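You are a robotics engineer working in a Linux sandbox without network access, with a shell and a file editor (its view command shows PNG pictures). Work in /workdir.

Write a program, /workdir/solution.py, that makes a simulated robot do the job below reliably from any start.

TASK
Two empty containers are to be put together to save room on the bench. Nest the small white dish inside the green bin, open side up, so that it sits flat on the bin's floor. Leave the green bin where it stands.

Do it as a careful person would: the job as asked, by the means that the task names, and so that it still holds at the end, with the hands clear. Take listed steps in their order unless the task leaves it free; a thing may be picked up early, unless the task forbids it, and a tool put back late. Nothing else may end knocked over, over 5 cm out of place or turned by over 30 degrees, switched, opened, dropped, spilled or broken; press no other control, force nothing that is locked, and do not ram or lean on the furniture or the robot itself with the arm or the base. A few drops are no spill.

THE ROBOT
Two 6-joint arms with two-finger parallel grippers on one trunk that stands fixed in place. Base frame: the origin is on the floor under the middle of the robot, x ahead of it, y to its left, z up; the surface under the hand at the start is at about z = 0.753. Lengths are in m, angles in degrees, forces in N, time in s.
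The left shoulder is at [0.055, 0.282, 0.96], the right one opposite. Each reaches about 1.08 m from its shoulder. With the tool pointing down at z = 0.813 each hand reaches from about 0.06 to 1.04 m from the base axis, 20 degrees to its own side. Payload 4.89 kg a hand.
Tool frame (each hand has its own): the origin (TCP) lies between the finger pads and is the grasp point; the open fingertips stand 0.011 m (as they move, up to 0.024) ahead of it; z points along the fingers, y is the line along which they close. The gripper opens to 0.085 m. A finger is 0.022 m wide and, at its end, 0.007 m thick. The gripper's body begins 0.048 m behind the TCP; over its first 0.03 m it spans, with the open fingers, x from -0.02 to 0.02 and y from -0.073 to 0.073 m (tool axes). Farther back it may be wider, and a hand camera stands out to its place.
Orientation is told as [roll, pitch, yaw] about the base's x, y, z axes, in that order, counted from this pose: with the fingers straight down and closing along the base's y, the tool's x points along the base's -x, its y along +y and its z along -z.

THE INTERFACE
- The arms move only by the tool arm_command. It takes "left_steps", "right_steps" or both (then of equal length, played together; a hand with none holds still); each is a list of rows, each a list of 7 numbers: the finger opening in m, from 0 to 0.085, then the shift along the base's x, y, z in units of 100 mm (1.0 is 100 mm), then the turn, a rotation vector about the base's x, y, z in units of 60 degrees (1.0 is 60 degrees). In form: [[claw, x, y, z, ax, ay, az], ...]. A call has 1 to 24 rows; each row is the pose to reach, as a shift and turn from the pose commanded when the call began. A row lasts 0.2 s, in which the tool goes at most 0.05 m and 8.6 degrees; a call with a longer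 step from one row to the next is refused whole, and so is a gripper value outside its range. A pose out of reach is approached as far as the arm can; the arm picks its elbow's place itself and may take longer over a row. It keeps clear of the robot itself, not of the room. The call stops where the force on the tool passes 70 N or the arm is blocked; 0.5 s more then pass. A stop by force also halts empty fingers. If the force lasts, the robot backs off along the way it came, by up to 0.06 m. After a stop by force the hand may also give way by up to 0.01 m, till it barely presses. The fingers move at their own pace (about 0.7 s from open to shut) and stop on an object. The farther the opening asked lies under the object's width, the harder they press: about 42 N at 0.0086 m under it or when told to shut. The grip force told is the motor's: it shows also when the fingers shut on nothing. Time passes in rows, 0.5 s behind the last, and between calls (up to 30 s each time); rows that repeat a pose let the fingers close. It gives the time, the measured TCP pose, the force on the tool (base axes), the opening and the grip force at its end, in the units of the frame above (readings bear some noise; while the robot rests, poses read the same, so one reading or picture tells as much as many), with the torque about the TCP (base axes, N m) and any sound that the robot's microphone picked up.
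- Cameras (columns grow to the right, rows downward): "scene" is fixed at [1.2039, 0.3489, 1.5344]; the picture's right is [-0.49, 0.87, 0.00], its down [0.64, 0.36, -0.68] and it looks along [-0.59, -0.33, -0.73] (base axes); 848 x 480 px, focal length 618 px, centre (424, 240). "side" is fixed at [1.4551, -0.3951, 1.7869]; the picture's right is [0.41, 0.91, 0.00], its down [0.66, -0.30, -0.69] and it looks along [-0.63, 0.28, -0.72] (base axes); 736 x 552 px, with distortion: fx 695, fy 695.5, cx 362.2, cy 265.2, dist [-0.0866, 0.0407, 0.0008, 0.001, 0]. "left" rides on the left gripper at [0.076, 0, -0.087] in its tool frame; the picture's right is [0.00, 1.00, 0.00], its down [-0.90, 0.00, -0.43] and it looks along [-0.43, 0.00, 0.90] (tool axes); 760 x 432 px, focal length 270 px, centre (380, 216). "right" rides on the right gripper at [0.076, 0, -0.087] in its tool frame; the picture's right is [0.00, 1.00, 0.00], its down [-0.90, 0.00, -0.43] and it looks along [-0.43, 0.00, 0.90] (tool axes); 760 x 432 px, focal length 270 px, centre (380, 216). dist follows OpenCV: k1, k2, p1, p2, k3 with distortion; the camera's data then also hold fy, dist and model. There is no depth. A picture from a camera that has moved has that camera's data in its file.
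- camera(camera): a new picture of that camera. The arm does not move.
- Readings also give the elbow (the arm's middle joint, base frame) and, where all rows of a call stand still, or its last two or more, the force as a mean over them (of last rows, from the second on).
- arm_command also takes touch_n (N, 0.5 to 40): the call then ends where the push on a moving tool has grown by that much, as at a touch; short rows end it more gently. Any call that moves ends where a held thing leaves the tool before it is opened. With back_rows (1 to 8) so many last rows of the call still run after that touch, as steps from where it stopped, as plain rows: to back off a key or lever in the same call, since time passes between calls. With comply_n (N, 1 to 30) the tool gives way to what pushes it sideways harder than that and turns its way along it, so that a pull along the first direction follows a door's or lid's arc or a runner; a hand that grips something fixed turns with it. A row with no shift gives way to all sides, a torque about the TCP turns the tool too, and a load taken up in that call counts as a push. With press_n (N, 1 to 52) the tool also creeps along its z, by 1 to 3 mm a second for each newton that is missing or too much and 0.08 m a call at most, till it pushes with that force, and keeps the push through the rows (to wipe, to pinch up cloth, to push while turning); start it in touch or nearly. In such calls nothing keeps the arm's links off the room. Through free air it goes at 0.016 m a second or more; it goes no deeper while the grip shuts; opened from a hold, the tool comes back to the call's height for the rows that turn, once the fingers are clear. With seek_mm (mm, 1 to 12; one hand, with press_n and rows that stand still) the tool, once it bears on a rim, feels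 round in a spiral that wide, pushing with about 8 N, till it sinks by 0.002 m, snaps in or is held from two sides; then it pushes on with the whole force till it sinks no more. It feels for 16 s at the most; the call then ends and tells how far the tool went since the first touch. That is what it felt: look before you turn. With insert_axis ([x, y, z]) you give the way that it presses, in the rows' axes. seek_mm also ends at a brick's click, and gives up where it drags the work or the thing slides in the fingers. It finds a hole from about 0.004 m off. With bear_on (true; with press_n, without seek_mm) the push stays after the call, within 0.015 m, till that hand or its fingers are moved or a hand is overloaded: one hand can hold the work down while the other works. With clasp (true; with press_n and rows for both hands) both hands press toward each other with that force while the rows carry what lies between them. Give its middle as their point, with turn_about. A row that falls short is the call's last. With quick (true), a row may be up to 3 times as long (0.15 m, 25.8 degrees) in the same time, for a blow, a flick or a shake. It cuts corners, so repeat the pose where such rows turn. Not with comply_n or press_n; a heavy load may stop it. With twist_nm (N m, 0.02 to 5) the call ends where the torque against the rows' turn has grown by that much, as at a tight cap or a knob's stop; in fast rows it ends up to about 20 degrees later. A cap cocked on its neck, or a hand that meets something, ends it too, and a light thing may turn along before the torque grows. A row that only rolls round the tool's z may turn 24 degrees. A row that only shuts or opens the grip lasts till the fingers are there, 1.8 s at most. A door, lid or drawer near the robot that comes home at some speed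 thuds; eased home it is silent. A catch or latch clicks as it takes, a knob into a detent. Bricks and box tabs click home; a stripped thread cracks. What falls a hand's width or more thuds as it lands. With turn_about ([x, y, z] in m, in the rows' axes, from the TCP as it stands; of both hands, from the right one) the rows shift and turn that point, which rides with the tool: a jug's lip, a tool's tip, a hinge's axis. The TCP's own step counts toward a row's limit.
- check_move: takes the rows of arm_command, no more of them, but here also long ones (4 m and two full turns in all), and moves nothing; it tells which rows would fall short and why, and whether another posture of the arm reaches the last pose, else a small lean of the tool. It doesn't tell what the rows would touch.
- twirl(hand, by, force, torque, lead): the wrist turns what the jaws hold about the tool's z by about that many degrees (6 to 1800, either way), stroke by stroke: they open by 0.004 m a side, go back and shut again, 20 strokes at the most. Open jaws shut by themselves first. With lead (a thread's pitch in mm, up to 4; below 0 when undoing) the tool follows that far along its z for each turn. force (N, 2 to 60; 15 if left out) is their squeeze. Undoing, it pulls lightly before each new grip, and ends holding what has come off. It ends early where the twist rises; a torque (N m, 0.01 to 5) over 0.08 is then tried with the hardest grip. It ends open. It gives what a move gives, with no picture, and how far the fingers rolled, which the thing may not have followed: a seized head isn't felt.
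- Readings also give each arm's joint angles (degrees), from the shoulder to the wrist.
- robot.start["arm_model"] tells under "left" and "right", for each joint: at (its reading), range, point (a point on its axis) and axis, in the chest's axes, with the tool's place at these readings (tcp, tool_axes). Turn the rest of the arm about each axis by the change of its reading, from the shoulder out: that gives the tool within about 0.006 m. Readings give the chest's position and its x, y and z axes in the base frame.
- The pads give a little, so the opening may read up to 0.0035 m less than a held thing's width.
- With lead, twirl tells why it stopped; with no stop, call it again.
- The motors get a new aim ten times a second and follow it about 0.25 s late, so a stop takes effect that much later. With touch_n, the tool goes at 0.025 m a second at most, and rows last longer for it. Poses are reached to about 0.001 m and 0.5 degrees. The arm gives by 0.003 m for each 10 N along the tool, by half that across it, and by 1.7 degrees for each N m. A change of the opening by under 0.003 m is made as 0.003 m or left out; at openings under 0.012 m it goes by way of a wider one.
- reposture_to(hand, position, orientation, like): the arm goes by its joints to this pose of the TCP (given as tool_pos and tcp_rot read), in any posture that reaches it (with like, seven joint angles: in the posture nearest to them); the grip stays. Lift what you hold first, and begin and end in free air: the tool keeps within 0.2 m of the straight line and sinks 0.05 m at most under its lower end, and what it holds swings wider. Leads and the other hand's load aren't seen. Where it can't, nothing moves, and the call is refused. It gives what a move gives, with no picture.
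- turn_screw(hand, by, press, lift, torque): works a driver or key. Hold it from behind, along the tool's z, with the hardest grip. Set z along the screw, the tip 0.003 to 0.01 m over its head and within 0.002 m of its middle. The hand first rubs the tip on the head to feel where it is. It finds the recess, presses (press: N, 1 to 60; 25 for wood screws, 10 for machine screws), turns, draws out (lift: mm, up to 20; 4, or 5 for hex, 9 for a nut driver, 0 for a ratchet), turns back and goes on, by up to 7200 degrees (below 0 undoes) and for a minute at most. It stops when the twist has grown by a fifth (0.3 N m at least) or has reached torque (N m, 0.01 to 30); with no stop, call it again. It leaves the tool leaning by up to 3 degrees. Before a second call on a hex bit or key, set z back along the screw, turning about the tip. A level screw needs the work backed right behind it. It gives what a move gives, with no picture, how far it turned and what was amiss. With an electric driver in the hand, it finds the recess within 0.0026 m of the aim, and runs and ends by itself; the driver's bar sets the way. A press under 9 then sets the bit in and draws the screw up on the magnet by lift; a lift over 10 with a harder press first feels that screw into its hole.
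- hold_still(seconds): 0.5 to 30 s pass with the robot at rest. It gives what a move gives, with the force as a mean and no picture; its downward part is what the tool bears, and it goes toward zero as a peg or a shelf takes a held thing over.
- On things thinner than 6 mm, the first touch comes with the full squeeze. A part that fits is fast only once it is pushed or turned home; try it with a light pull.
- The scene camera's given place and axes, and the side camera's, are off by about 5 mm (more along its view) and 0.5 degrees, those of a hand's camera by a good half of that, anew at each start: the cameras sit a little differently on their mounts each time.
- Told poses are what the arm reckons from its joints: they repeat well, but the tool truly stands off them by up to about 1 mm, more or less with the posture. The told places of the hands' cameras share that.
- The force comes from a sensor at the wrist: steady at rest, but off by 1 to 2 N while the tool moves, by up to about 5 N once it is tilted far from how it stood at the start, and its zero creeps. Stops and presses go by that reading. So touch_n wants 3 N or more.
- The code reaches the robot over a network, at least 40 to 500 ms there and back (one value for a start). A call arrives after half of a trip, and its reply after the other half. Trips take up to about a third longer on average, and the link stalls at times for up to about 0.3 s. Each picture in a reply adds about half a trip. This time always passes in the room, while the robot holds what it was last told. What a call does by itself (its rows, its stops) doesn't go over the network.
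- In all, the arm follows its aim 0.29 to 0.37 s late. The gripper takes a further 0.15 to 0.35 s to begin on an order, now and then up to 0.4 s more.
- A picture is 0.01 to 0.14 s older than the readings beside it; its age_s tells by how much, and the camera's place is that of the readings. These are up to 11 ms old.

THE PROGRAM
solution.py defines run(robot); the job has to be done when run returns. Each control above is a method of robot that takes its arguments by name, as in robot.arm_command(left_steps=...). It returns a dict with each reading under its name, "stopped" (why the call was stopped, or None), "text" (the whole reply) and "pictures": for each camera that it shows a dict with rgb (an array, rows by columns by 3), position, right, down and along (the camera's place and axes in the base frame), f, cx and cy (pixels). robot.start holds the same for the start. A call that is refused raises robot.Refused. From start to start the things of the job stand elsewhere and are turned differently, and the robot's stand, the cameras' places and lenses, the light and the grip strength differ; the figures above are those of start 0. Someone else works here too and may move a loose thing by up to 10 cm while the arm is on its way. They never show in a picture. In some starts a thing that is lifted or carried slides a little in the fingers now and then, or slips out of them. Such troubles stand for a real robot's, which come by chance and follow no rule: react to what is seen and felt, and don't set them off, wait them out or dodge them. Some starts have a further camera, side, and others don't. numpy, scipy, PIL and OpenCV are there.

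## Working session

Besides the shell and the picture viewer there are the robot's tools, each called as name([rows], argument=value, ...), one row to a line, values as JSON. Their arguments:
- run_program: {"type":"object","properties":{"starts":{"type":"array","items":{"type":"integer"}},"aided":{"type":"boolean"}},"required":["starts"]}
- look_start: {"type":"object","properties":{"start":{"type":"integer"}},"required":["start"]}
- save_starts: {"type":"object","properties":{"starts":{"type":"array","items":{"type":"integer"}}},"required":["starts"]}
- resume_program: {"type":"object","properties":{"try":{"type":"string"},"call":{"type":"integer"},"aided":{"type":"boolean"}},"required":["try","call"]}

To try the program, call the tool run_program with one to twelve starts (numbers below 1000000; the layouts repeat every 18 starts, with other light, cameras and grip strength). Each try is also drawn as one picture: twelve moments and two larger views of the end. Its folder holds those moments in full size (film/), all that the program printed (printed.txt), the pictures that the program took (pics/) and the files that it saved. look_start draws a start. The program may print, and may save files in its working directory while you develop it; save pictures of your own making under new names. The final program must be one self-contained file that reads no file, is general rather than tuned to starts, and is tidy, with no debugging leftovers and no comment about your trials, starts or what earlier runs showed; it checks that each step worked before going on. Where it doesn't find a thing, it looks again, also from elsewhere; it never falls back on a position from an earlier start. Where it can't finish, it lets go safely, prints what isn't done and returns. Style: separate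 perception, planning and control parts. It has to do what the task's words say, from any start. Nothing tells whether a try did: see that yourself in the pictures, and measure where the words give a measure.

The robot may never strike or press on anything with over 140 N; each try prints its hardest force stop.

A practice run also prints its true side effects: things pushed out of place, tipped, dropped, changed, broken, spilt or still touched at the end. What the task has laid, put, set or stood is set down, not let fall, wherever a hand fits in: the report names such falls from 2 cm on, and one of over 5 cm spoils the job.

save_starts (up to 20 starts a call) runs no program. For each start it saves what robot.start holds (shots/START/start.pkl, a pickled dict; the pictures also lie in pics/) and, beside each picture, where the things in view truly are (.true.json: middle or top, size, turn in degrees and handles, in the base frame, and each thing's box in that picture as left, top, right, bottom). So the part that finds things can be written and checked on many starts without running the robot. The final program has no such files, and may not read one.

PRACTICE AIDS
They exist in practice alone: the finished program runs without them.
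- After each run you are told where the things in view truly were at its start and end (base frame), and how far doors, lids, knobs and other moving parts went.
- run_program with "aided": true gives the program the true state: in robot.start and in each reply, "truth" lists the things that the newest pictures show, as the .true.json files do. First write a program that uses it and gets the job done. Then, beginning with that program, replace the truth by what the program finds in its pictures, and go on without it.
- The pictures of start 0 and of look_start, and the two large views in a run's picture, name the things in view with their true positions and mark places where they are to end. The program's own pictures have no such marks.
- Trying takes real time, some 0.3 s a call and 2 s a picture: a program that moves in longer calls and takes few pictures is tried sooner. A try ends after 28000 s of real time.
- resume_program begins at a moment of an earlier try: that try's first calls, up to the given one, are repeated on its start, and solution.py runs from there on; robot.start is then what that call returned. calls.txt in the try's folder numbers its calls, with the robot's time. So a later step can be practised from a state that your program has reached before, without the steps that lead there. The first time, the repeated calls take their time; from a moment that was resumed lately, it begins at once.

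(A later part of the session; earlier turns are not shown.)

View /workdir/pics/m_scene_0.png

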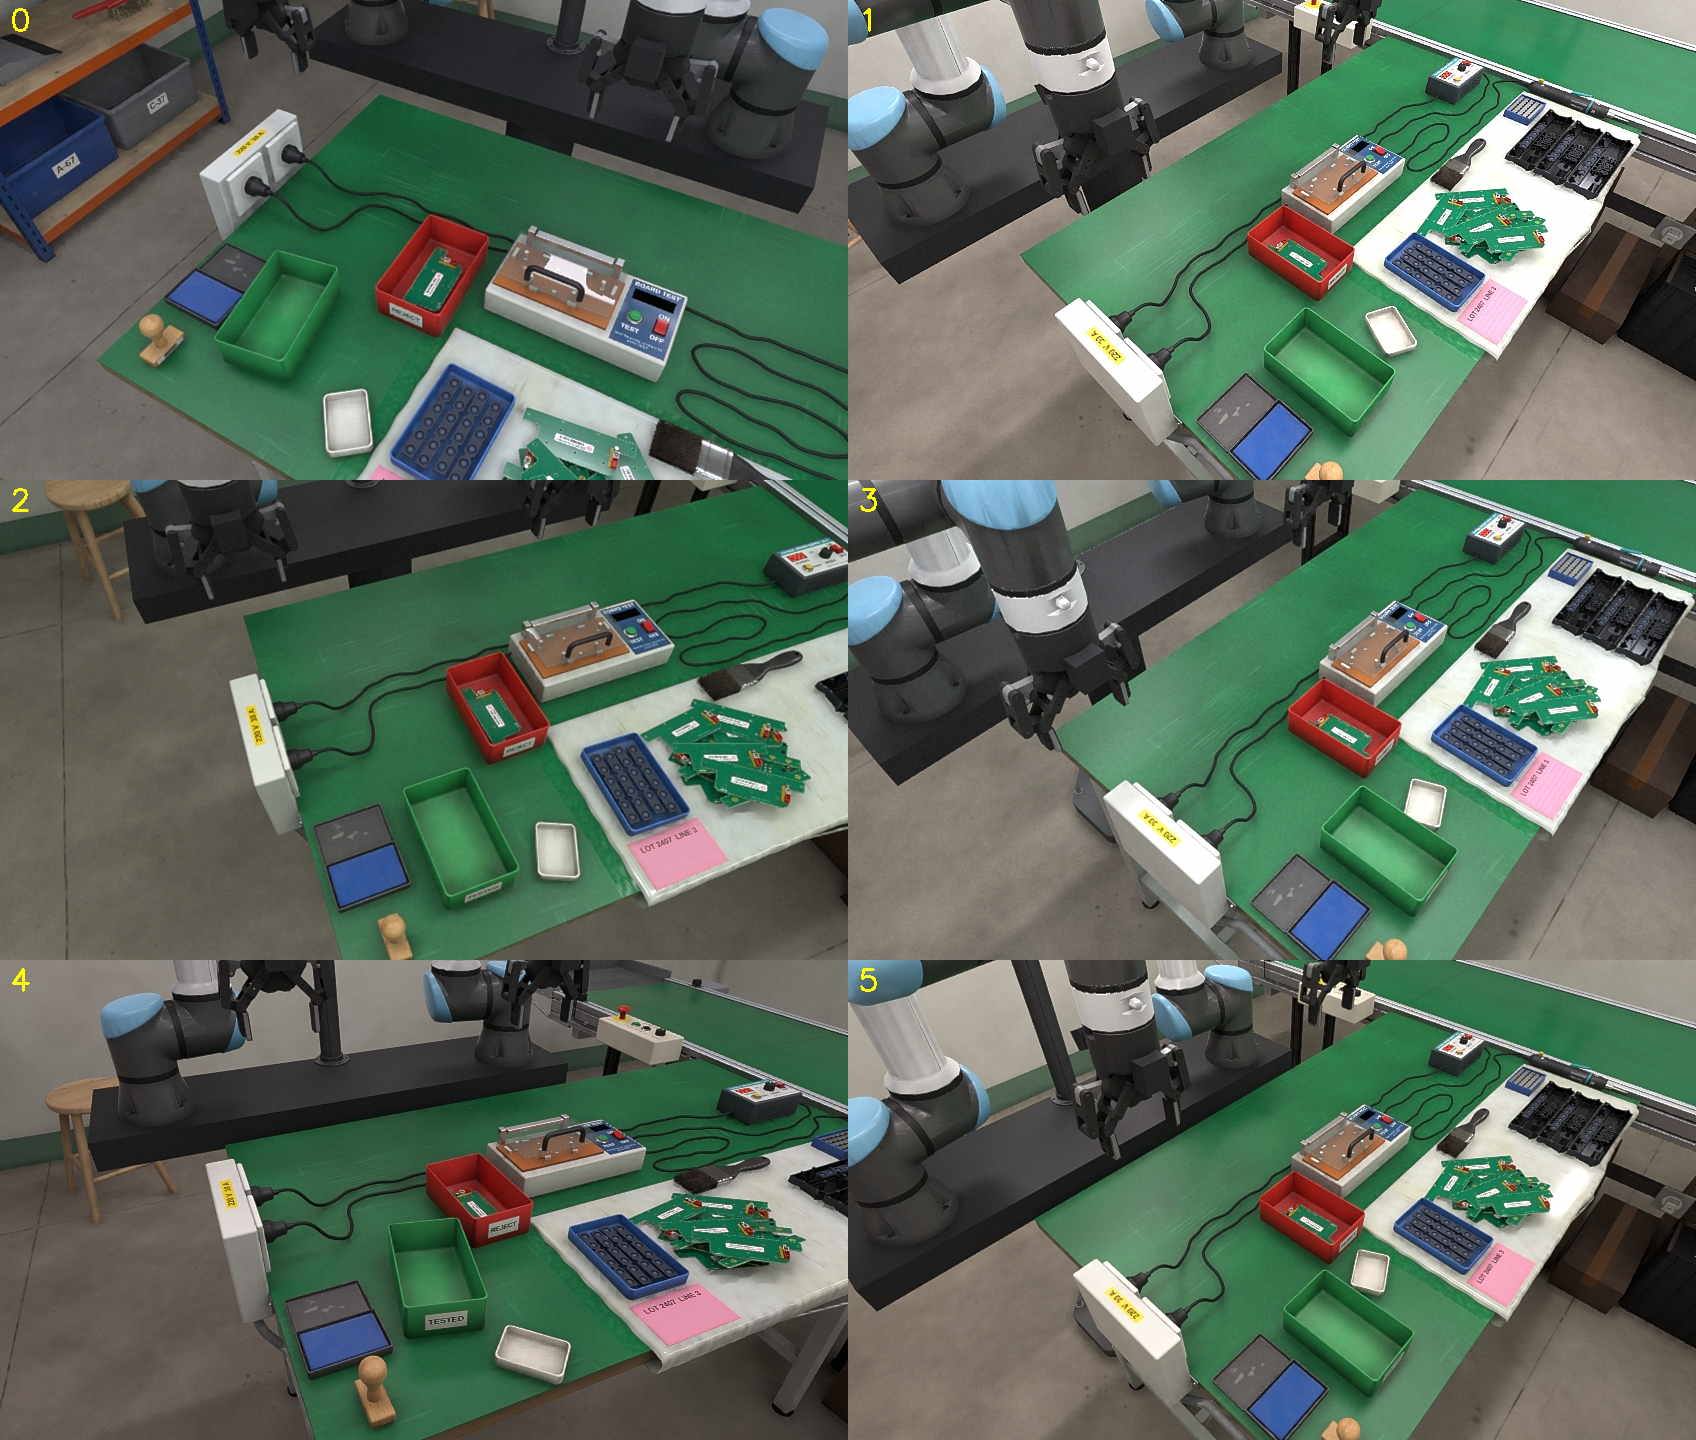

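View /workdir/pics/m_scene_1.png

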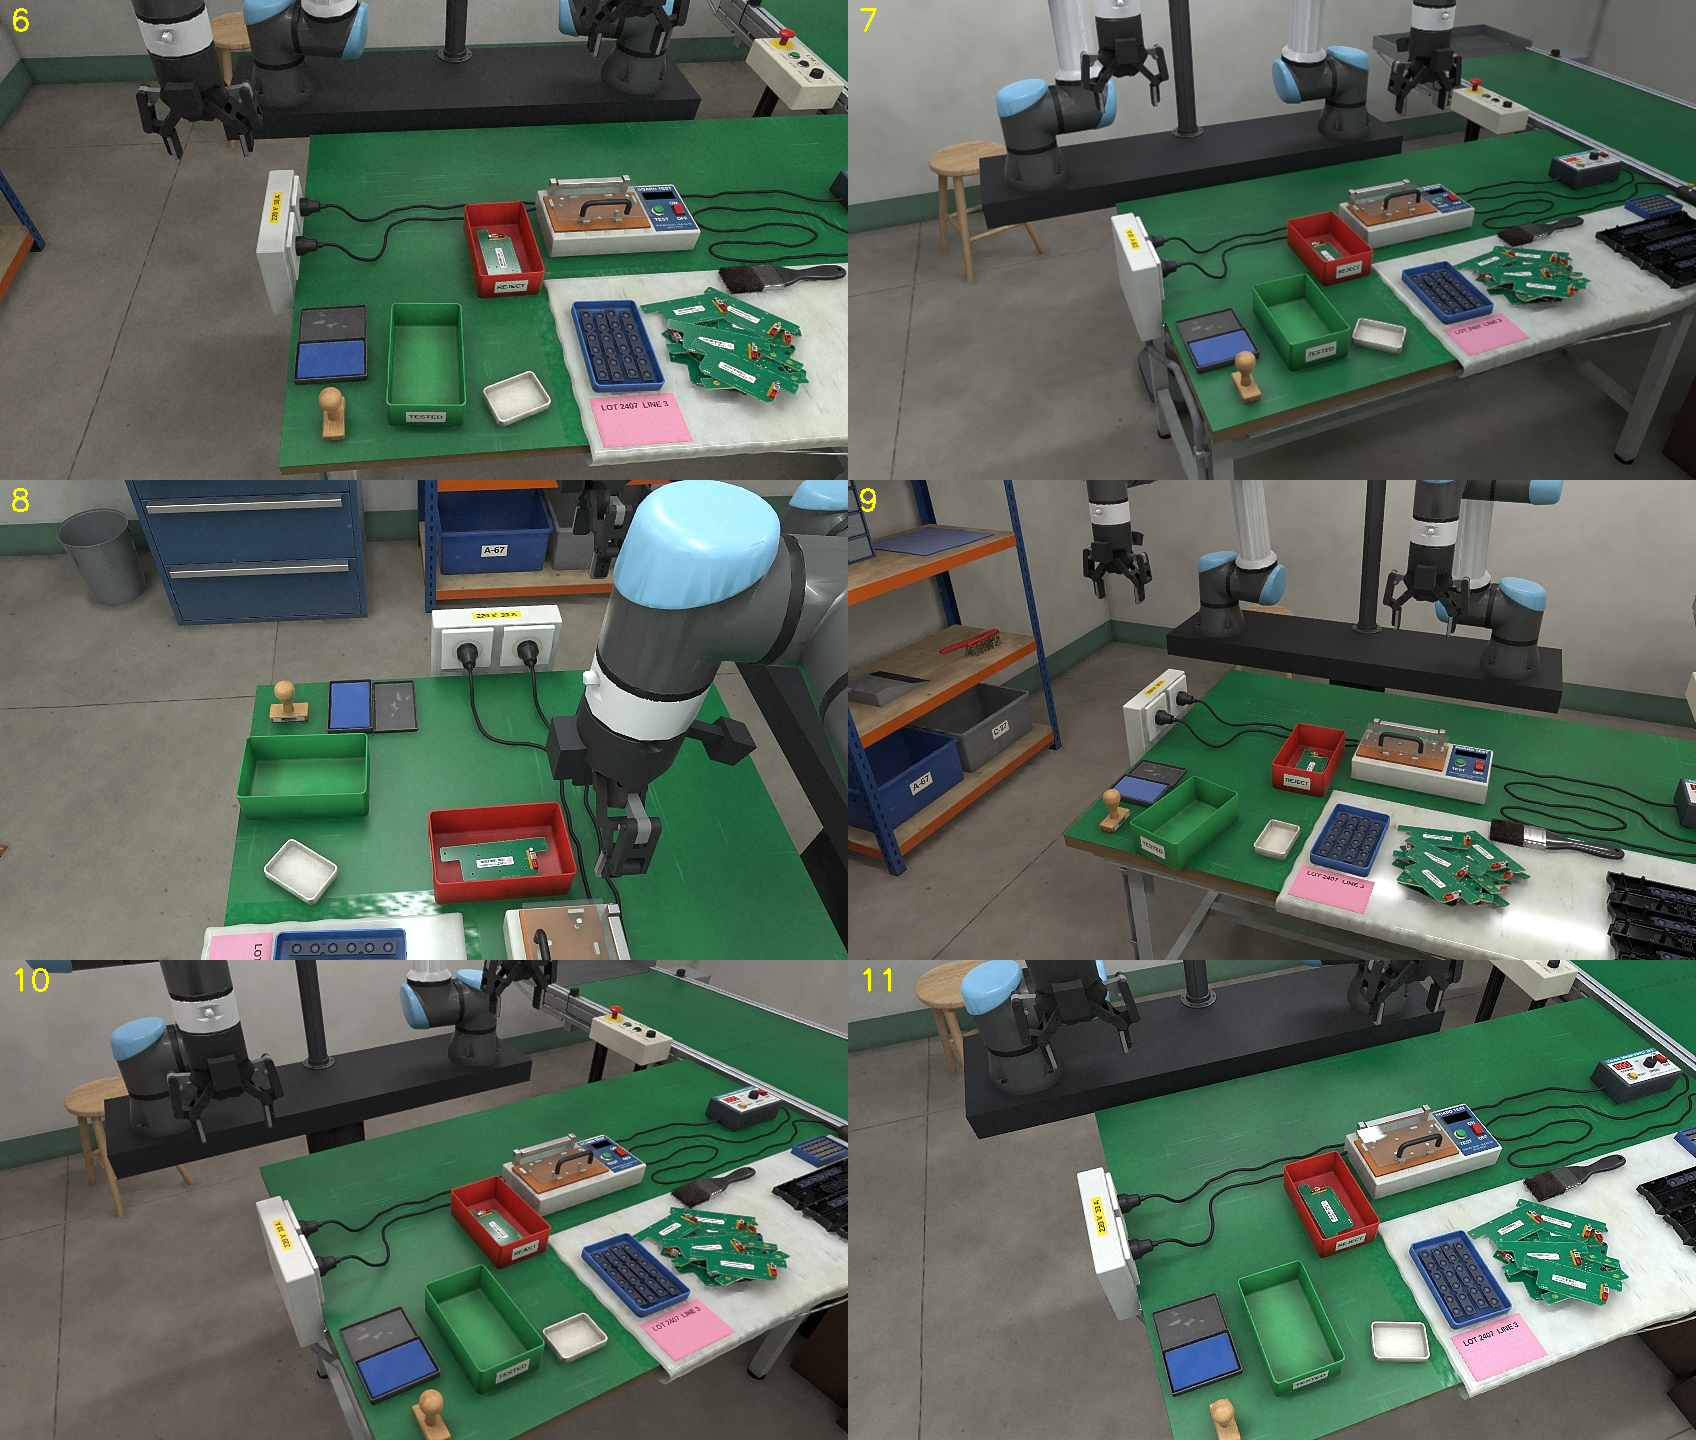

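View /workdir/pics/m_scene_2.png

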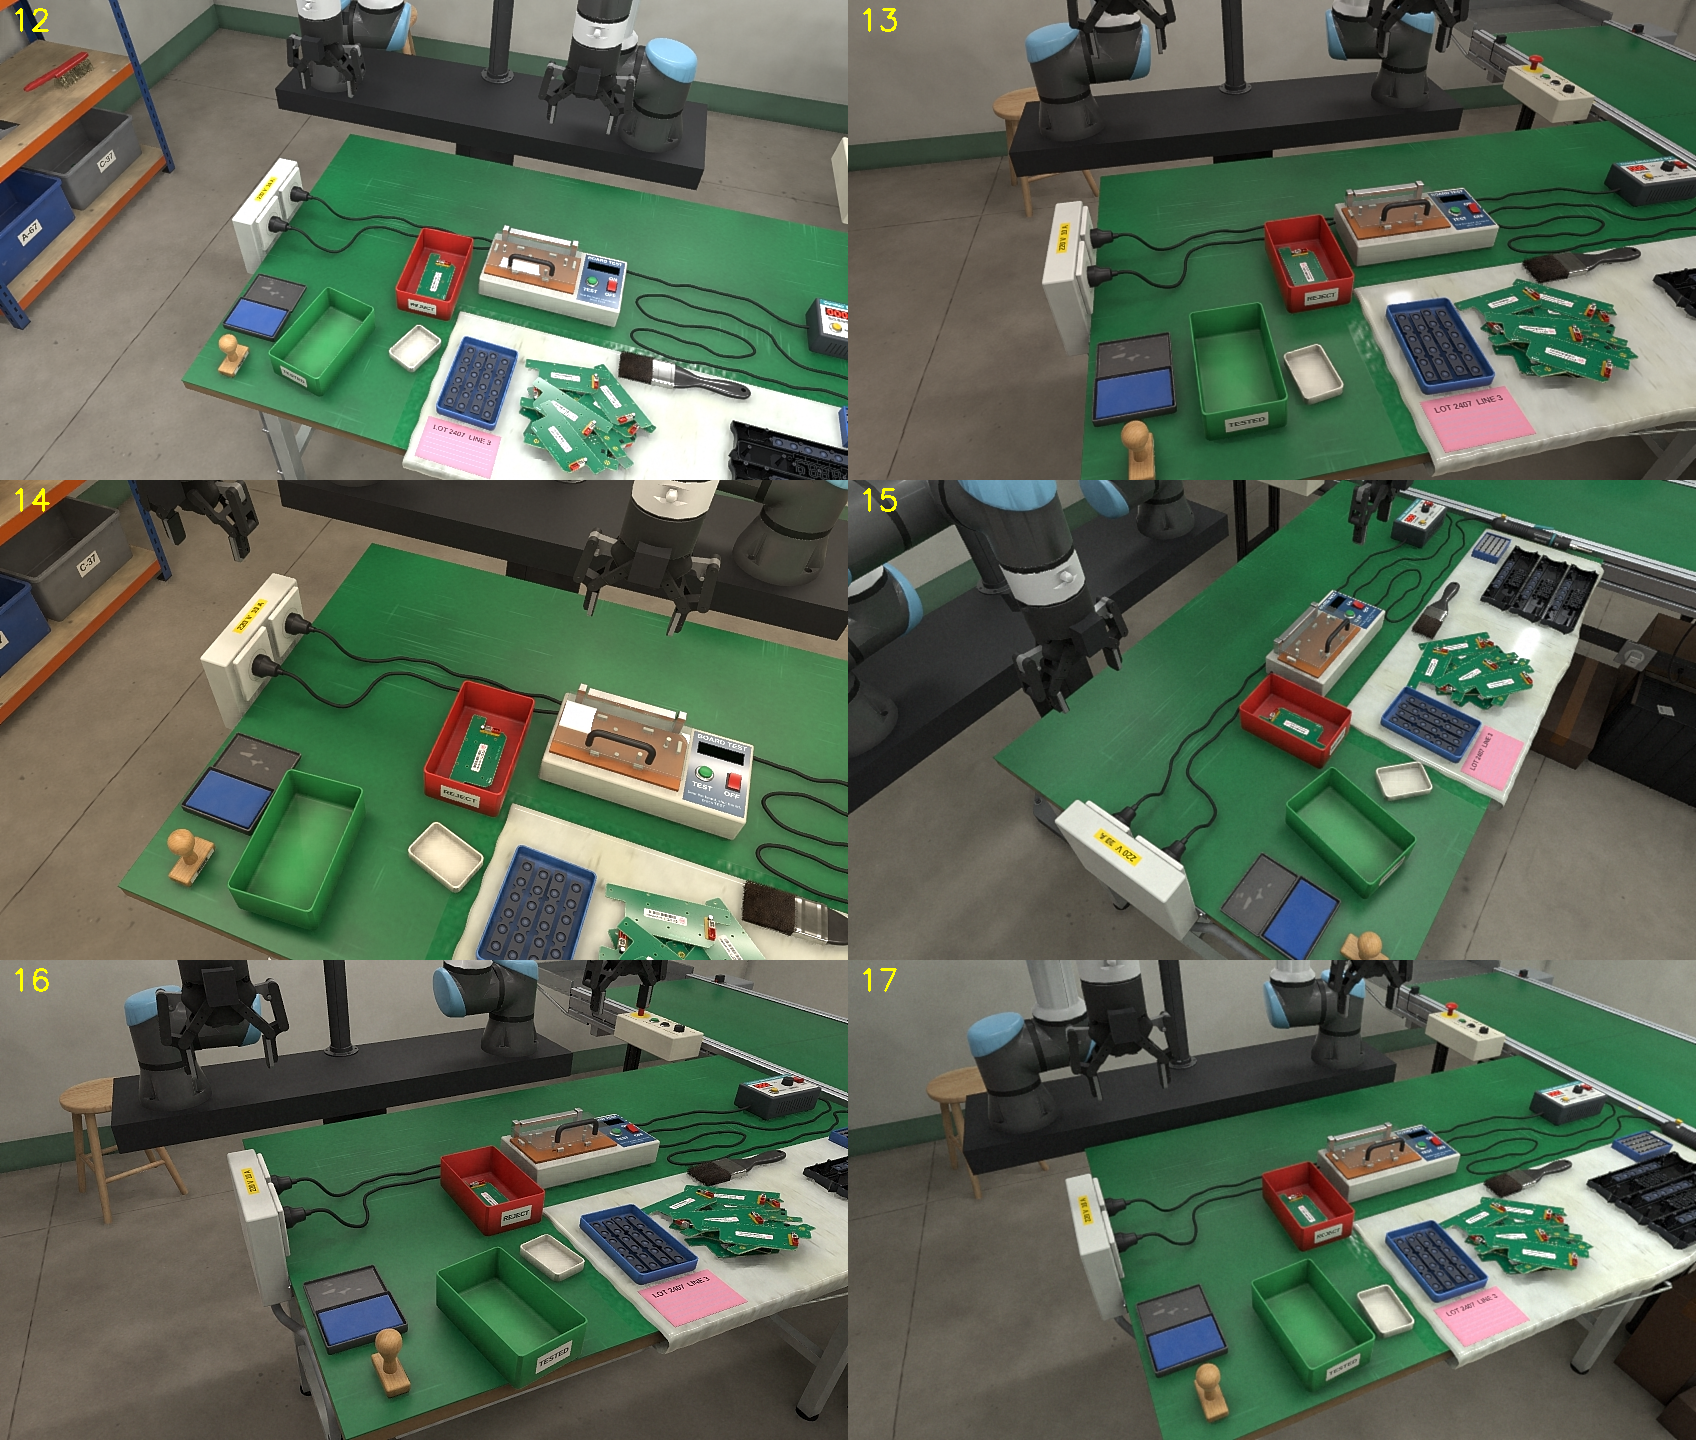

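```bash
cd /workdir; cat > lib0.py <<'E'
import numpy as np, cv2, pickle
from scipy.spatial.transform import Rotation as Rot
R0=np.diag([-1.,1,-1])
def rpy(r): return Rot.from_euler('xyz',r,degrees=True).as_matrix()@R0
class Hand:
    def __init__(s,robot,side):
        s.robot=robot;s.side=side;s.r=robot.start;s.gap=0.085
    @property
    def p(s): return np.array(s.r[s.side+'_tool_pos'])
    @property
    def R(s): return rpy(s.r[s.side+'_tcp_rot'])
    def move(s,p,R=None,gap=None,step=0.04,astep=8,**kw):
        if gap is not None: s.gap=gap
        R=s.R if R is None else R
        while True:
            d=np.array(p)-s.p; w=Rot.from_matrix(R@s.R.T).as_rotvec(degrees=True)
            n=max(1,int(np.ceil(max(np.linalg.norm(d)/step,np.linalg.norm(w)/astep))))
            rows=[[s.gap,*(d*k/n*10),*(w*k/n/60)] for k in range(1,min(n,24)+1)]
            rows=[[float(x) for x in r] for r in rows]
            s.r=s.robot.arm_command(**{s.side+'_steps':rows},**kw)
            if n<=24 or s.r['stopped']: break
        print(s.side,'->',np.round(p,4),'at',s.p,s.r[s.side+'_tcp_rot'],'gap',s.r[s.side+'_finger_gap'],'F',s.r[s.side+'_force'],s.r['stopped'],list(s.r['pictures']),'t',s.r['t'])
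        return s.r
    def grip(s,gap,n=5):
        s.gap=gap
        s.r=s.robot.arm_command(**{s.side+'_steps':[[gap,0,0,0,0,0,0]]*n})
        print(s.r['text'])
E
cat lib0.py > solution.py; cat >> solution.py <<'E'
def run(robot):
    tr={t['name']:t for t in robot.start['truth']} if isinstance(robot.start['truth'],list) else robot.start['truth']
    print(tr)
    L=Hand(robot,'left');Rr=Hand(robot,'right')
    def shot(c):
        r=robot.camera(camera=c); print(r.keys()); return r
    Rr.move([0.66,-0.25,1.0],rpy([0,0,0]))
    L.move([0.78,0.07,0.95],rpy([0,0,0]))
    print(L.r['text'])
    shot('left')
    L.move([0.80,0.07,0.86],rpy([0,0,0]))
    shot('left');shot('right');shot('scene');shot('side')
    L.move([0.80,0.07,0.86],rpy([0,0,67]),gap=0.02)
    shot('left');shot('right');shot('scene');shot('side')
    print(robot.check_move(left_steps=[[0.02,1.0,-1.0,0,0,0,0],[0.02,2.0,-1.0,0,0,0,0]]))
    d=np.array([0.822,0.07]);a=np.radians(-23);u=np.array([np.cos(a),np.sin(a)])
    g=d-u*0.0415
    L.move([*g,0.82],rpy([0,0,67]),gap=0.02)
    shot('left')
    L.move([*g,0.783],rpy([0,0,67]),gap=0.02,step=0.01)
    shot('left')
    L.grip(0.0)
    shot('left');shot('side');shot('scene')
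    L.move([*g,0.86],rpy([0,0,67]),step=0.02)
    print(L.r['text'])
    r=shot('left');print(r.get('truth'));shot('right');shot('side');shot('scene')
    L.move([*g,0.79],rpy([0,0,67]),step=0.02)
    L.move([*g,0.775],rpy([0,0,67]),step=0.003,touch_n=4)
    print(L.r['text'])
    L.grip(0.02)
    L.move([*g,0.86],rpy([0,0,67]),step=0.02)
    r=shot('left');print(r.get('truth'))
E
```

```text
(no output)
```

run_program(starts=[12], aided=true)

```text
start 12: the program ran to its end; ended at 34 s after 32 calls; force stops 0; side effects: none; picture: runs/002_start12/film.png
truly, at the start (base frame, m): screw dish middle [0.822, 0.07, 0.762], turned -23.0 degrees; green tested bin top [0.87, -0.089, 0.755], turned 78.0 degrees; supply mains plug middle [0.555, -0.288, 0.819], turned 180.0 degrees; tester lid middle [0.589, 0.238, 0.834], turned to -0.0 degrees (shut 0.0, open 100.0); tester mains plug middle [0.655, -0.288, 0.819], turned 180.0 degrees; test button middle [0.598, 0.355, 0.807], slid to -0.0 (shut 0.0, open 0.004); tester power switch middle [0.599, 0.393, 0.808], turned to -12.0 degrees (shut -12.0, open 12.0); tester mains cord middle [0.575, -0.077, 0.766]; circuit board tester middle [0.588, 0.28, 0.796], turned 90.0 degrees; supply mains cord middle [0.512, 0.241, 0.761]; red reject bin middle [0.65, 0.055, 0.783], turned 91.0 degrees; circuit board middle [0.651, 0.055, 0.762], turned -177.0 degrees; circuit board middle [0.801, 0.346, 0.771], turned 96.0 degrees
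truly, at the end (base frame, m): screw dish middle [0.86, 0.034, 0.762], turned -25.0 degrees; green tested bin top [0.87, -0.089, 0.755], turned 78.0 degrees; silicone key strip middle [0.857, 0.167, 0.768], turned 177.0 degrees; silicone key strip middle [0.861, 0.189, 0.768], turned 177.0 degrees; red reject bin middle [0.646, 0.055, 0.783], turned 92.0 degrees; key strip tray middle [0.86, 0.2, 0.771], turned 88.0 degrees; silicone key strip middle [0.857, 0.211, 0.768], turned 179.0 degrees; circuit board middle [0.647, 0.056, 0.762], turned -176.0 degrees; tester mains plug middle [0.655, -0.288, 0.819], turned 180.0 degrees; silicone key strip middle [0.863, 0.233, 0.768], turned 178.0 degrees; spring test pins middle [0.62, 0.201, 0.812], slid to -0.0 (shut 0.0, open 0.002); supply mains plug middle [0.555, -0.288, 0.819], turned 180.0 degrees; green tested bin middle [0.87, -0.089, 0.783], turned 78.0 degrees; tester lid middle [0.589, 0.238, 0.834], turned to -0.0 degrees (shut 0.0, open 100.0); lot card middle [0.984, 0.2, 0.761], turned 90.0 degrees; tester mains cord middle [0.575, -0.077, 0.766]
truly, parts that move: tester lid turns from 0 (shut) to 100 (open) degrees: -0 at the start, -0 to -0 on the way, -0 at the end; test button slides from 0 (shut) to 4 (open) mm: -0 at the start, -0 to -0 on the way, -0 at the end; tester power switch turns from -12 (shut) to 12 (open) degrees: -12 at the start, -12 to -12 on the way, -12 at the end; spring test pins slides from 0 (shut) to 2 (open) mm: -0 at the start, -0 to -0 on the way, -0 at the end
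99 F [0.0, 1.1, -0.2] None [] t 33.5
dict_keys(['stopped', 'text', 'taken', 'truth', 'pictures'])
[{'name': 'screw dish', 'centre': [0.86, 0.034, 0.762], 'size': [0.085, 0.06, 0.018], 'yaw': -25.0, 'tilt': 0, 'foot_top_z': [0.753, 0.771]}, {'name': 'green tested bin', 'top': [0.87, -0.089, 0.755], 'size': [0.098, 0.168], 'yaw': 78.0}, {'name': 'silicone key strip', 'centre': [0.857, 0.167, 0.768], 'size': [0.131, 0.016, 0.009], 'yaw': 177.0, 'tilt': 0, 'foot_top_z': [0.764, 0.773]}, {'name': 'silicone key strip', 'centre': [0.861, 0.189, 0.768], 'size': [0.131, 0.016, 0.009], 'yaw': 177.0, 'tilt': 0, 'foot_top_z': [0.764, 0.773]}, {'name': 'red reject bin', 'centre': [0.646, 0.055, 0.783], 'size': [0.11, 0.18, 0.06], 'yaw': 92.0, 'tilt': 0, 'foot_top_z': [0.753, 0.813]}, {'name': 'key strip tray', 'centre': [0.86, 0.2, 0.771], 'size': [0.105, 0.16, 0.022], 'yaw': 88.0, 'tilt': 0, 'foot_top_z': [0.76, 0.782]}, {'name': 'silicone key strip', 'centre': [0.857, 0.211, 0.768], 'size': [0.131, 0.016, 0.009], 'yaw': 179.0, 'tilt': 0, 'foot_top_z': [0.764, 0.773]}, {'name': 'circuit board', 'centre': [0.647, 0.056, 0.762], 'size': [0.148, 0.059, 0.011], 'yaw': -176.0, 'tilt': 0, 'foot_top_z': [0.757, 0.768]}, {'name': 'tester mains plug', 'centre': [0.655, -0.288, 0.819], 'size': [0.035, 0.035, 0.063], 'yaw': 180.0, 'tilt': 90, 'foot_top_z': [0.801, 0.837]}, {'name': 'silicone key strip', 'centre': [0.863, 0.233, 0.768], 'size': [0.131, 0.016, 0.009], 'yaw': 178.0, 'tilt': 0, 'foot_top_z': [0.764, 0.773]}, {'name': 'spring test pins', 'centre': [0.62, 0.201, 0.812], 'moves': 'slides', 'axis': [0.0, 0.0, -1.0], 'now': -0.0, 'shut_open': [0.0, 0.002]}, {'name': 'supply mains plug', 'centre': [0.555, -0.288, 0.819], 'size': [0.035, 0.035, 0.063], 'yaw': 180.0, 'tilt': 90, 'foot_top_z':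 [0.801, 0.837]}, {'name': 'green tested bin', 'centre': [0.87, -0.089, 0.783], 'size': [0.11, 0.18, 0.06], 'yaw': 78.0, 'tilt': 0, 'foot_top_z': [0.753, 0.813]}, {'name': 'tester lid', 'centre': [0.589, 0.238, 0.834], 'handles': [[0.63, 0.238, 0.863]], 'moves': 'turns', 'axis': [0.0, -1.0, 0.0], 'pivot': [0.535, 0.238, 0.832], 'now': -0.0, 'shut_open': [0.0, 100.0]}, {'name': 'lot card', 'centre': [0.984, 0.2, 0.761], 'size': [0.127, 0.076, 0.002], 'yaw': 90.0, 'tilt': 0, 'foot_top_z': [0.76, 0.762]}, {'name': 'tester mains cord', 'centre': [0.575, -0.077, 0.766], 'corners': [[0.538, 0.144, 0.773], [0.655, -0.258, 0.819], [0.655, -0.258, 0.819], [0.538, 0.144, 0.773]], 'top_z': 0.82}]
```

```bash
cd /workdir; ls runs/002_start12 runs/002_start12/pics; grep -v "^\[{\|^{'screw" runs/002_start12/printed.txt | cut -c1-1200 | grep -v "^right_\|^chest\|dict_keys"; cat runs/002_start12/calls.txt | cut -c1-100
```

```text
runs/002_start12:
calls.txt
film
film.png
pics
printed.txt
solution.py

runs/002_start12/pics:
000_left.json
000_left.png
000_right.json
000_right.png
000_scene.json
000_scene.png
000_side.json
000_side.png
003_left.json
003_left.png
006_left.json
006_left.png
007_right.json
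007_right.png
008_scene.json
008_scene.png
009_side.json
009_side.png
011_left.json
011_left.png
012_right.json
012_right.png
013_scene.json
013_scene.png
014_side.json
014_side.png
017_left.json
017_left.png
019_left.json
019_left.png
022_left.json
022_left.png
023_side.json
023_side.png
024_scene.json
024_scene.png
026_left.json
026_left.png
027_right.json
027_right.png
028_side.json
028_side.png
029_scene.json
029_scene.png
035_left.json
035_left.png
right -> [ 0.66 -0.25  1.  ] at [ 0.6596 -0.2505  1.0003] [0.0, 0.2, 0.0] gap 0.0851 F [-0.4, 0.3, -0.4] None [] t 1.9
left -> [0.78 0.07 0.95] at [0.7796 0.069  0.9498] [0.1, 0.1, -0.1] gap 0.0851 F [-0.7, 0.4, 0.3] None [] t 4.6
t: 4.6
left_tool_pos: [0.7796, 0.069, 0.9498]
left_tcp_rot: [0.1, 0.1, -0.1]
left_force: [-0.7, 0.4, 0.3]
left_moment: [-0.08, -0.14, 0.0]
left_finger_gap: 0.0851
left_gripper_force: 0.1
left_joint angles: [16.4, 45.6, 0.0, 54.0, 99.5, 90.1, 16.3]
left_elbow: [0.3489, 0.328, 1.2569]
left joints allow a turn about the tool's z of: [190.0, -150.0]
left -> [0.8  0.07 0.86] at [0.8008 0.071  0.8602] [0.0, 0.0, -0.1] gap 0.0851 F [-0.3, 0.4, 0.5] None [] t 6.6
left -> [0.8  0.07 0.86] at [0.8001 0.0701 0.8598] [0.0, 0.0, 67.1] gap 0.0199 F [-0.2, 0.1, 0.1] None [] t 11.3
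{'stopped': None, 'text': 'left hand would fall short: row 1, 2 (row 1: joint 3 at its end (1 is at the shoulder); short by 0.038 m and 0.0 degrees; no clear posture reaches the last pose from here)', 'left hand would fall short': 'row 1, 2 (row 1: joint 3 at its end (1 is at the shoulder); short by 0.038 m and 0.0 degrees; no clear posture reaches the last pose from here)', 'truth': [{'name': 'screw dish', 'centre': [0.822, 0.07, 0.762], 'size': [0.085, 0.06, 0.018], 'yaw': -23.0, 'tilt': 0, 'foot_top_z': [0.753, 0.771]}, {'name': 'green tested bin', 'top': [0.87, -0.089, 0.755], 'size': [0.098, 0.168], 'yaw': 78.0}, {'name': 'silicone key strip', 'centre': [0.857, 0.167, 0.768], 'size': [0.131, 0.016, 0.009], 'yaw': 177.0, 'tilt': 0, 'foot_top_z': [0.764, 0.773]}, {'name': 'silicone key strip', 'centre': [0.861, 0.189, 0.768], 'size': [0.131, 0.016, 0.009], 'yaw': 177.0, 'tilt': 0, 'foot_top_z': [0.764, 0.773]}, {'name': 'key strip tray', 'centre': [0.86, 0.2, 0.771], 'size': [0.105, 0.16, 0.022], 'yaw': 88.0, 'tilt': 0, 'foot_top_z': [0.76, 0.782]}, {'name': 'red reject bin', 'centre': [0.65, 0.055, 0.783], 'size': [0.11, 0.18, 0.06], 'yaw': 91.0, 'tilt': 0, 'foot_top_z': [0.753
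left -> [0.7838 0.0862 0.82  ] at [0.7834 0.0853 0.82  ] [0.0, 0.0, 66.9] gap 0.0199 F [-0.4, 0.1, 0.1] None [] t 14.8
left -> [0.7838 0.0862 0.783 ] at [0.7844 0.0867 0.7849] [0.2, 0.0, 66.9] gap 0.0196 F [1.8, 0.6, 3.4] None [] t 17.1
t: 20.1
left_tool_pos: [0.7835, 0.0864, 0.7828]
left_tcp_rot: [-0.2, -0.3, 67.4]
left_force: [-0.2, 0.8, 0.9]
left_mean force: [0.38, 0.89, 1.49]
left_moment: [-0.12, -0.04, 0.03]
left_finger_gap: 0.0
left_gripper_force: 25.7
left_joint angles: [15.1, 53.4, 0.0, 65.4, 119.0, 90.3, 82.6]
left_elbow: [0.388, 0.3241, 1.213]
left joints allow a turn about the tool's z of: [250.0, -90.0]
left -> [0.7838 0.0862 0.86  ] at [0.7841 0.0865 0.8602] [0.1, 0.0, 66.8] gap 0.0 F [-0.4, 0.2, 0.3] None [] t 23.3
t: 23.3
left_tool_pos: [0.7841, 0.0865, 0.8602]
left_tcp_rot: [0.1, 0.0, 66.8]
left_force: [-0.4, 0.2, 0.3]
left_moment: [-0.03, -0.08, 0.03]
left_finger_gap: 0.0
left_gripper_force: 24.6
left_joint angles: [15.0, 48.7, 0.0, 61.9, 110.5, 90.0, 81.9]
left_elbow: [0.367, 0.3299, 1.2411]
left joints allow a turn about the tool's z of: [250.0, -90.0]
left -> [0.7838 0.0862 0.79  ] at [0.7839 0.0863 0.7899] [0.1, 0.0, 66.8] gap 0.0 F [-0.3, 1.2, 0.2] None [] t 26.9
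left -> [0.7838 0.0862 0.775 ] at [0.7838 0.0865 0.7769] [-0.2, 0.4, 67.3] gap 0.0 F [0.0, 0.5, 1.3] stopped in row 5 (left hand): the force on the tool changed by as much as was asked; the commanded pose now lies on the row's line, as far along as the tool got [] t 29.0
t: 29.0
left_tool_pos: [0.7838, 0.0865, 0.7769]
left_tcp_rot: [-0.2, 0.4, 67.3]
left_force: [0.0, 0.5, 1.3]
left_moment: [-0.06, -0.04, 0.0]
left_finger_gap: 0.0
left_gripper_force: 24.9
left_joint angles: [14.9, 53.9, 0.0, 65.5, 119.4, 89.6, 82.3]
left_elbow: [0.3902, 0.3248, 1.2111]
left joints allow a turn about the tool's z of: [250.0, -90.0]
stopped in row 5 (left hand): the force on the tool changed by as much as was asked; the commanded pose now lies on the row's line, as far along as the tool got
t: 31.6
left_tool_pos: [0.7839, 0.0865, 0.7772]
left_tcp_rot: [-0.1, 0.4, 67.3]
left_force: [0.2, 0.7, 1.7]
left_mean force: [0.17, 0.64, 1.47]
left_moment: [-0.1, 0.0, 0.01]
left_finger_gap: 0.0199
left_gripper_force: 0.2
left_joint angles: [14.9, 53.9, 0.0, 65.4, 119.3, 89.6, 82.2]
left_elbow: [0.3902, 0.3248, 1.2111]
left joints allow a turn about the tool's z of: [250.0, -90.0]
left -> [0.7838 0.0862 0.86  ] at [0.7838 0.0861 0.86  ] [0.0, 0.0, 66.8] gap 0.0199 F [0.0, 1.1, -0.2] None [] t 33.5
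1 1.9 s arm_command
2 4.6 s arm_command
3 4.9 s camera
4 6.6 s arm_command
5 6.9 s camera
6 7.4 s camera
7 7.9 s camera
8 8.3 s camera
9 11.3 s arm_command
10 11.6 s camera
11 12.1 s camera
12 12.5 s camera
13 13.0 s camera
14 13.5 s check_move
15 14.8 s arm_command
16 15.2 s camera
17 17.1 s arm_command
18 17.4 s camera
19 20.1 s arm_command
20 20.4 s camera
21 20.9 s camera
22 21.3 s camera
23 23.3 s arm_command
24 23.6 s camera
25 24.0 s camera
26 24.5 s camera
27 25.0 s camera
28 26.9 s arm_command
29 29.0 s arm_command
30 31.6 s arm_command
31 33.5 s arm_command
32 33.8 s camera
```

View /workdir/runs/002_start12/film.png

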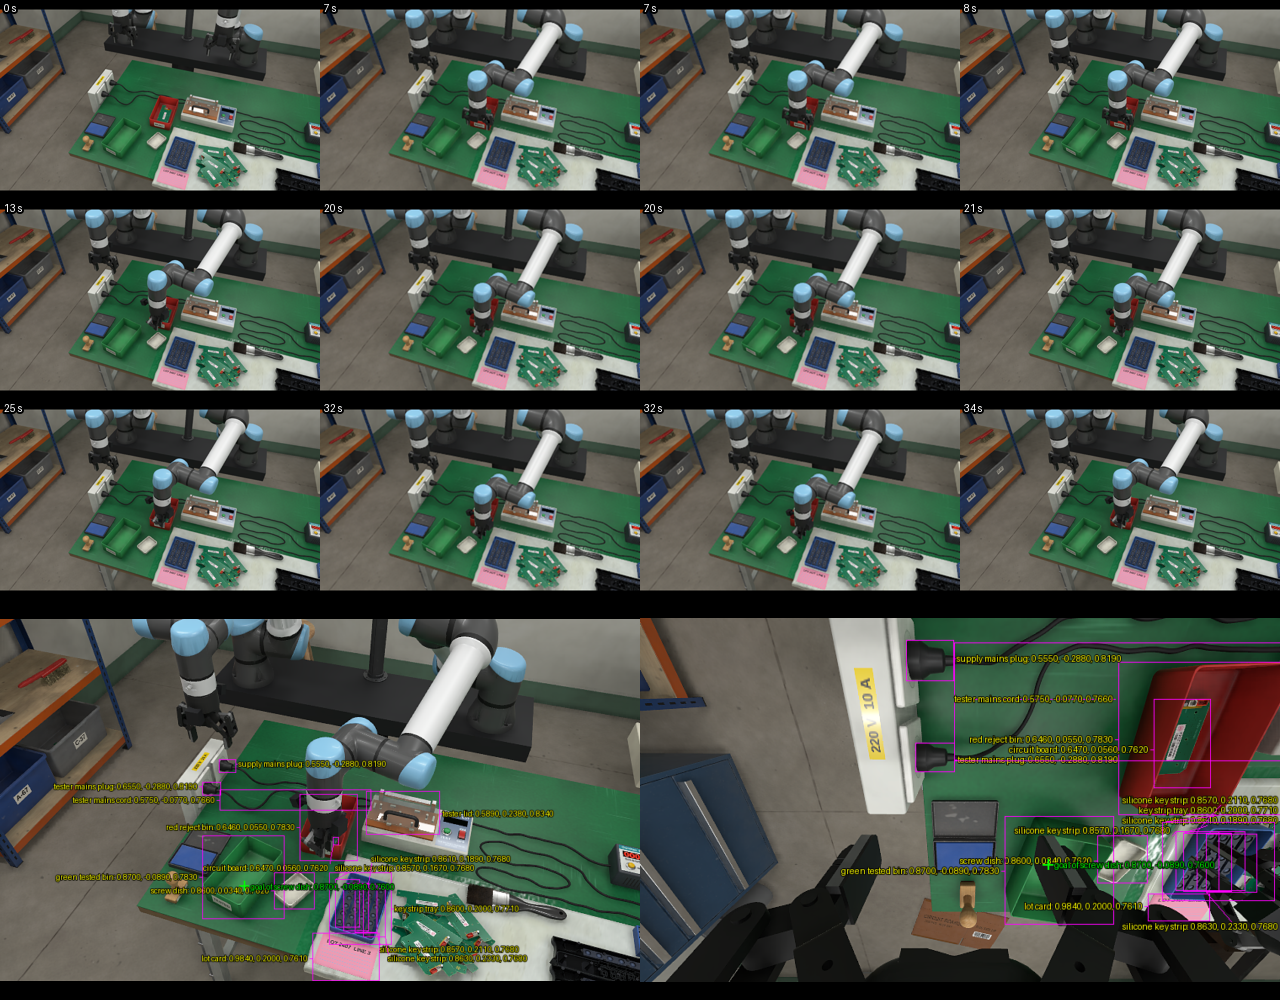

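```bash
cd /workdir; cat > mont.py <<'E'
import sys,cv2,numpy as np
out=sys.argv[1];cols=int(sys.argv[2]);ims=[]
for f in sys.argv[3:]:
    im=cv2.imread(f);c=np.zeros((480,848,3),np.uint8) if 'side' in ' '.join(sys.argv) or 'scene' in ' '.join(sys.argv) else np.zeros((432,760,3),np.uint8)
    s=min(c.shape[0]/im.shape[0],c.shape[1]/im.shape[1],1)
    im=cv2.resize(im,None,fx=s,fy=s,interpolation=cv2.INTER_AREA);c[:im.shape[0],:im.shape[1]]=im
    cv2.putText(c,f[-34:],(5,20),0,.6,(0,255,255),2);ims.append(c)
while len(ims)%cols: ims.append(ims[0]*0)
cv2.imwrite(out,np.vstack([np.hstack(ims[k:k+cols]) for k in range(0,len(ims),cols)]))
E
cd runs/002_start12/pics; python3 ../../../mont.py /workdir/pics/a.png 2 003_left.png 006_left.png 011_left.png 017_left.png 019_left.png 022_left.png
```

```text
(no output)
```

View /workdir/pics/a.png

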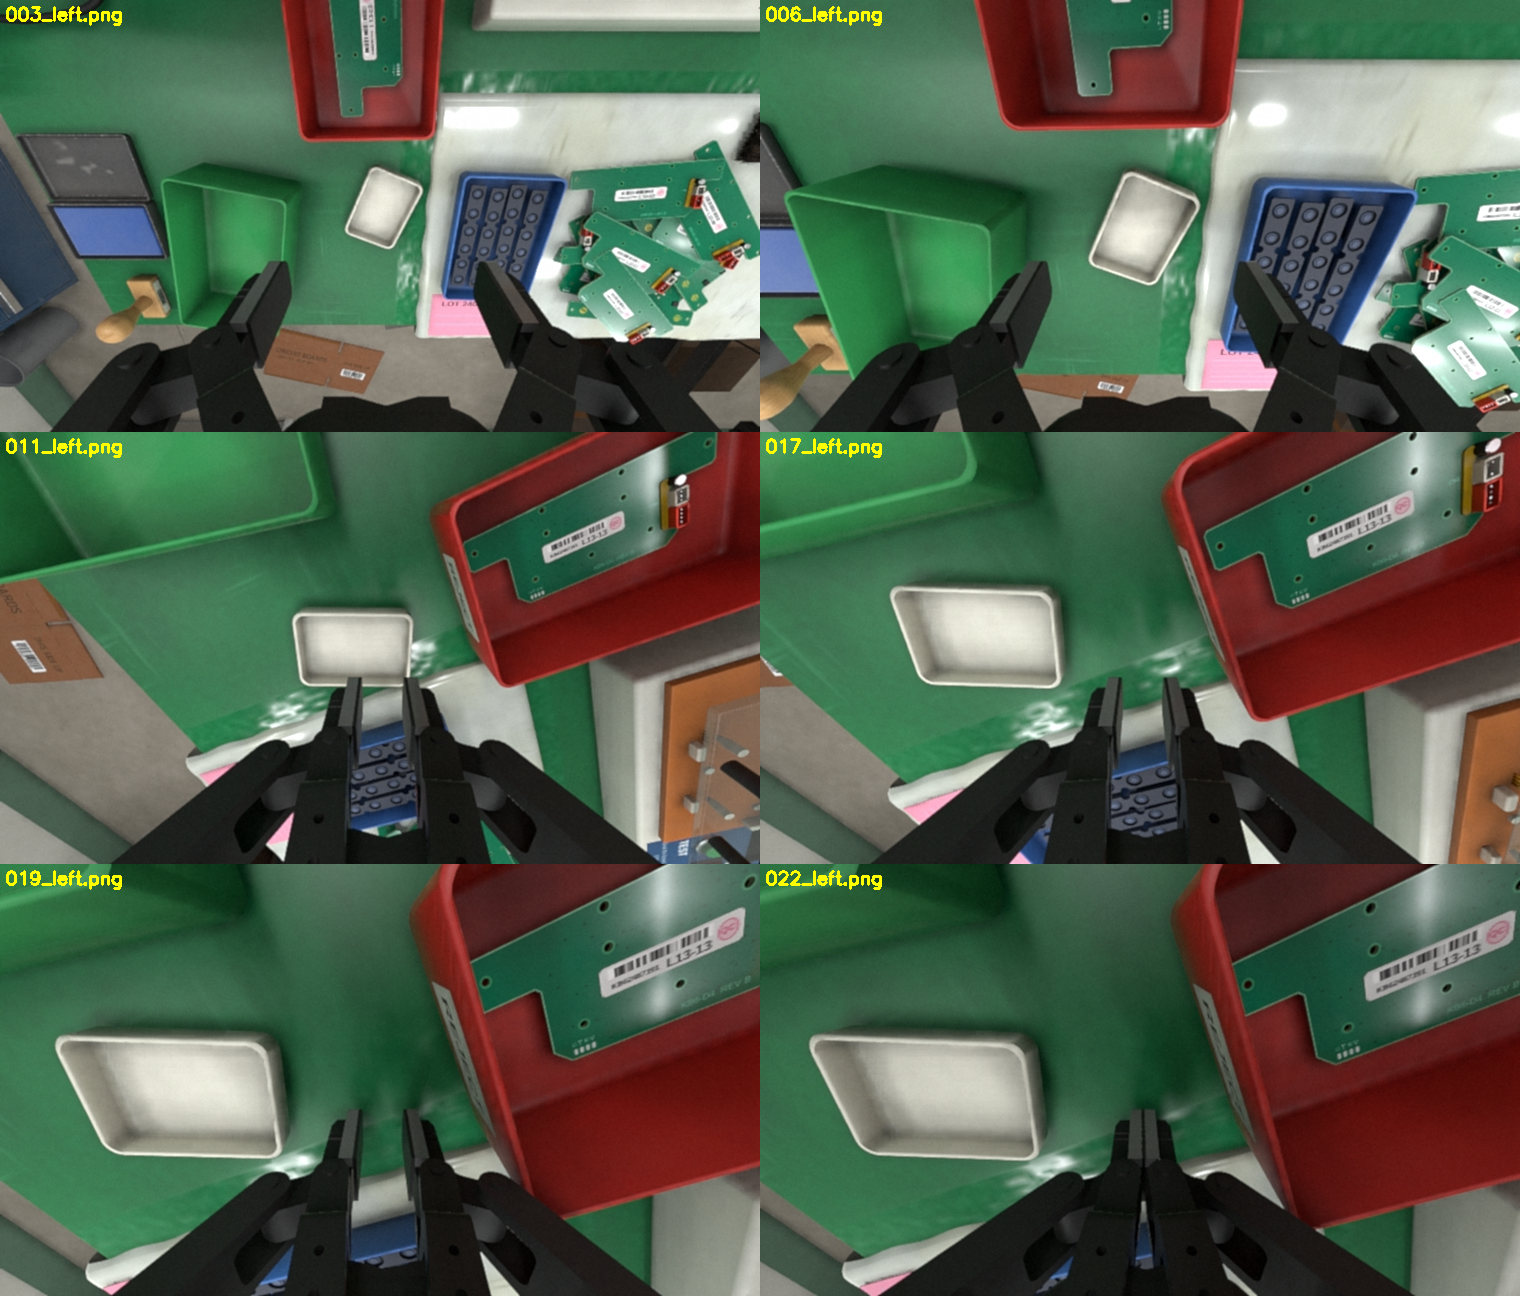

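```bash
cd /workdir/runs/002_start12/pics; python3 - <<'E'
import cv2,numpy as np
def c(f,x0,y0,w,h,s):
    return cv2.resize(cv2.imread(f)[y0:y0+h,x0:x0+w],(int(w*s),int(h*s)),interpolation=cv2.INTER_CUBIC)
a=[c('008_scene.png',320,150,200,225,4),c('013_scene.png',320,150,200,225,4)]
cv2.imwrite('/workdir/pics/a.png',np.hstack(a))
E
python3 ../../../mont.py /workdir/pics/b.png 2 009_side.png 014_side.png 007_right.png 012_right.png
```

```text
(no output)
```

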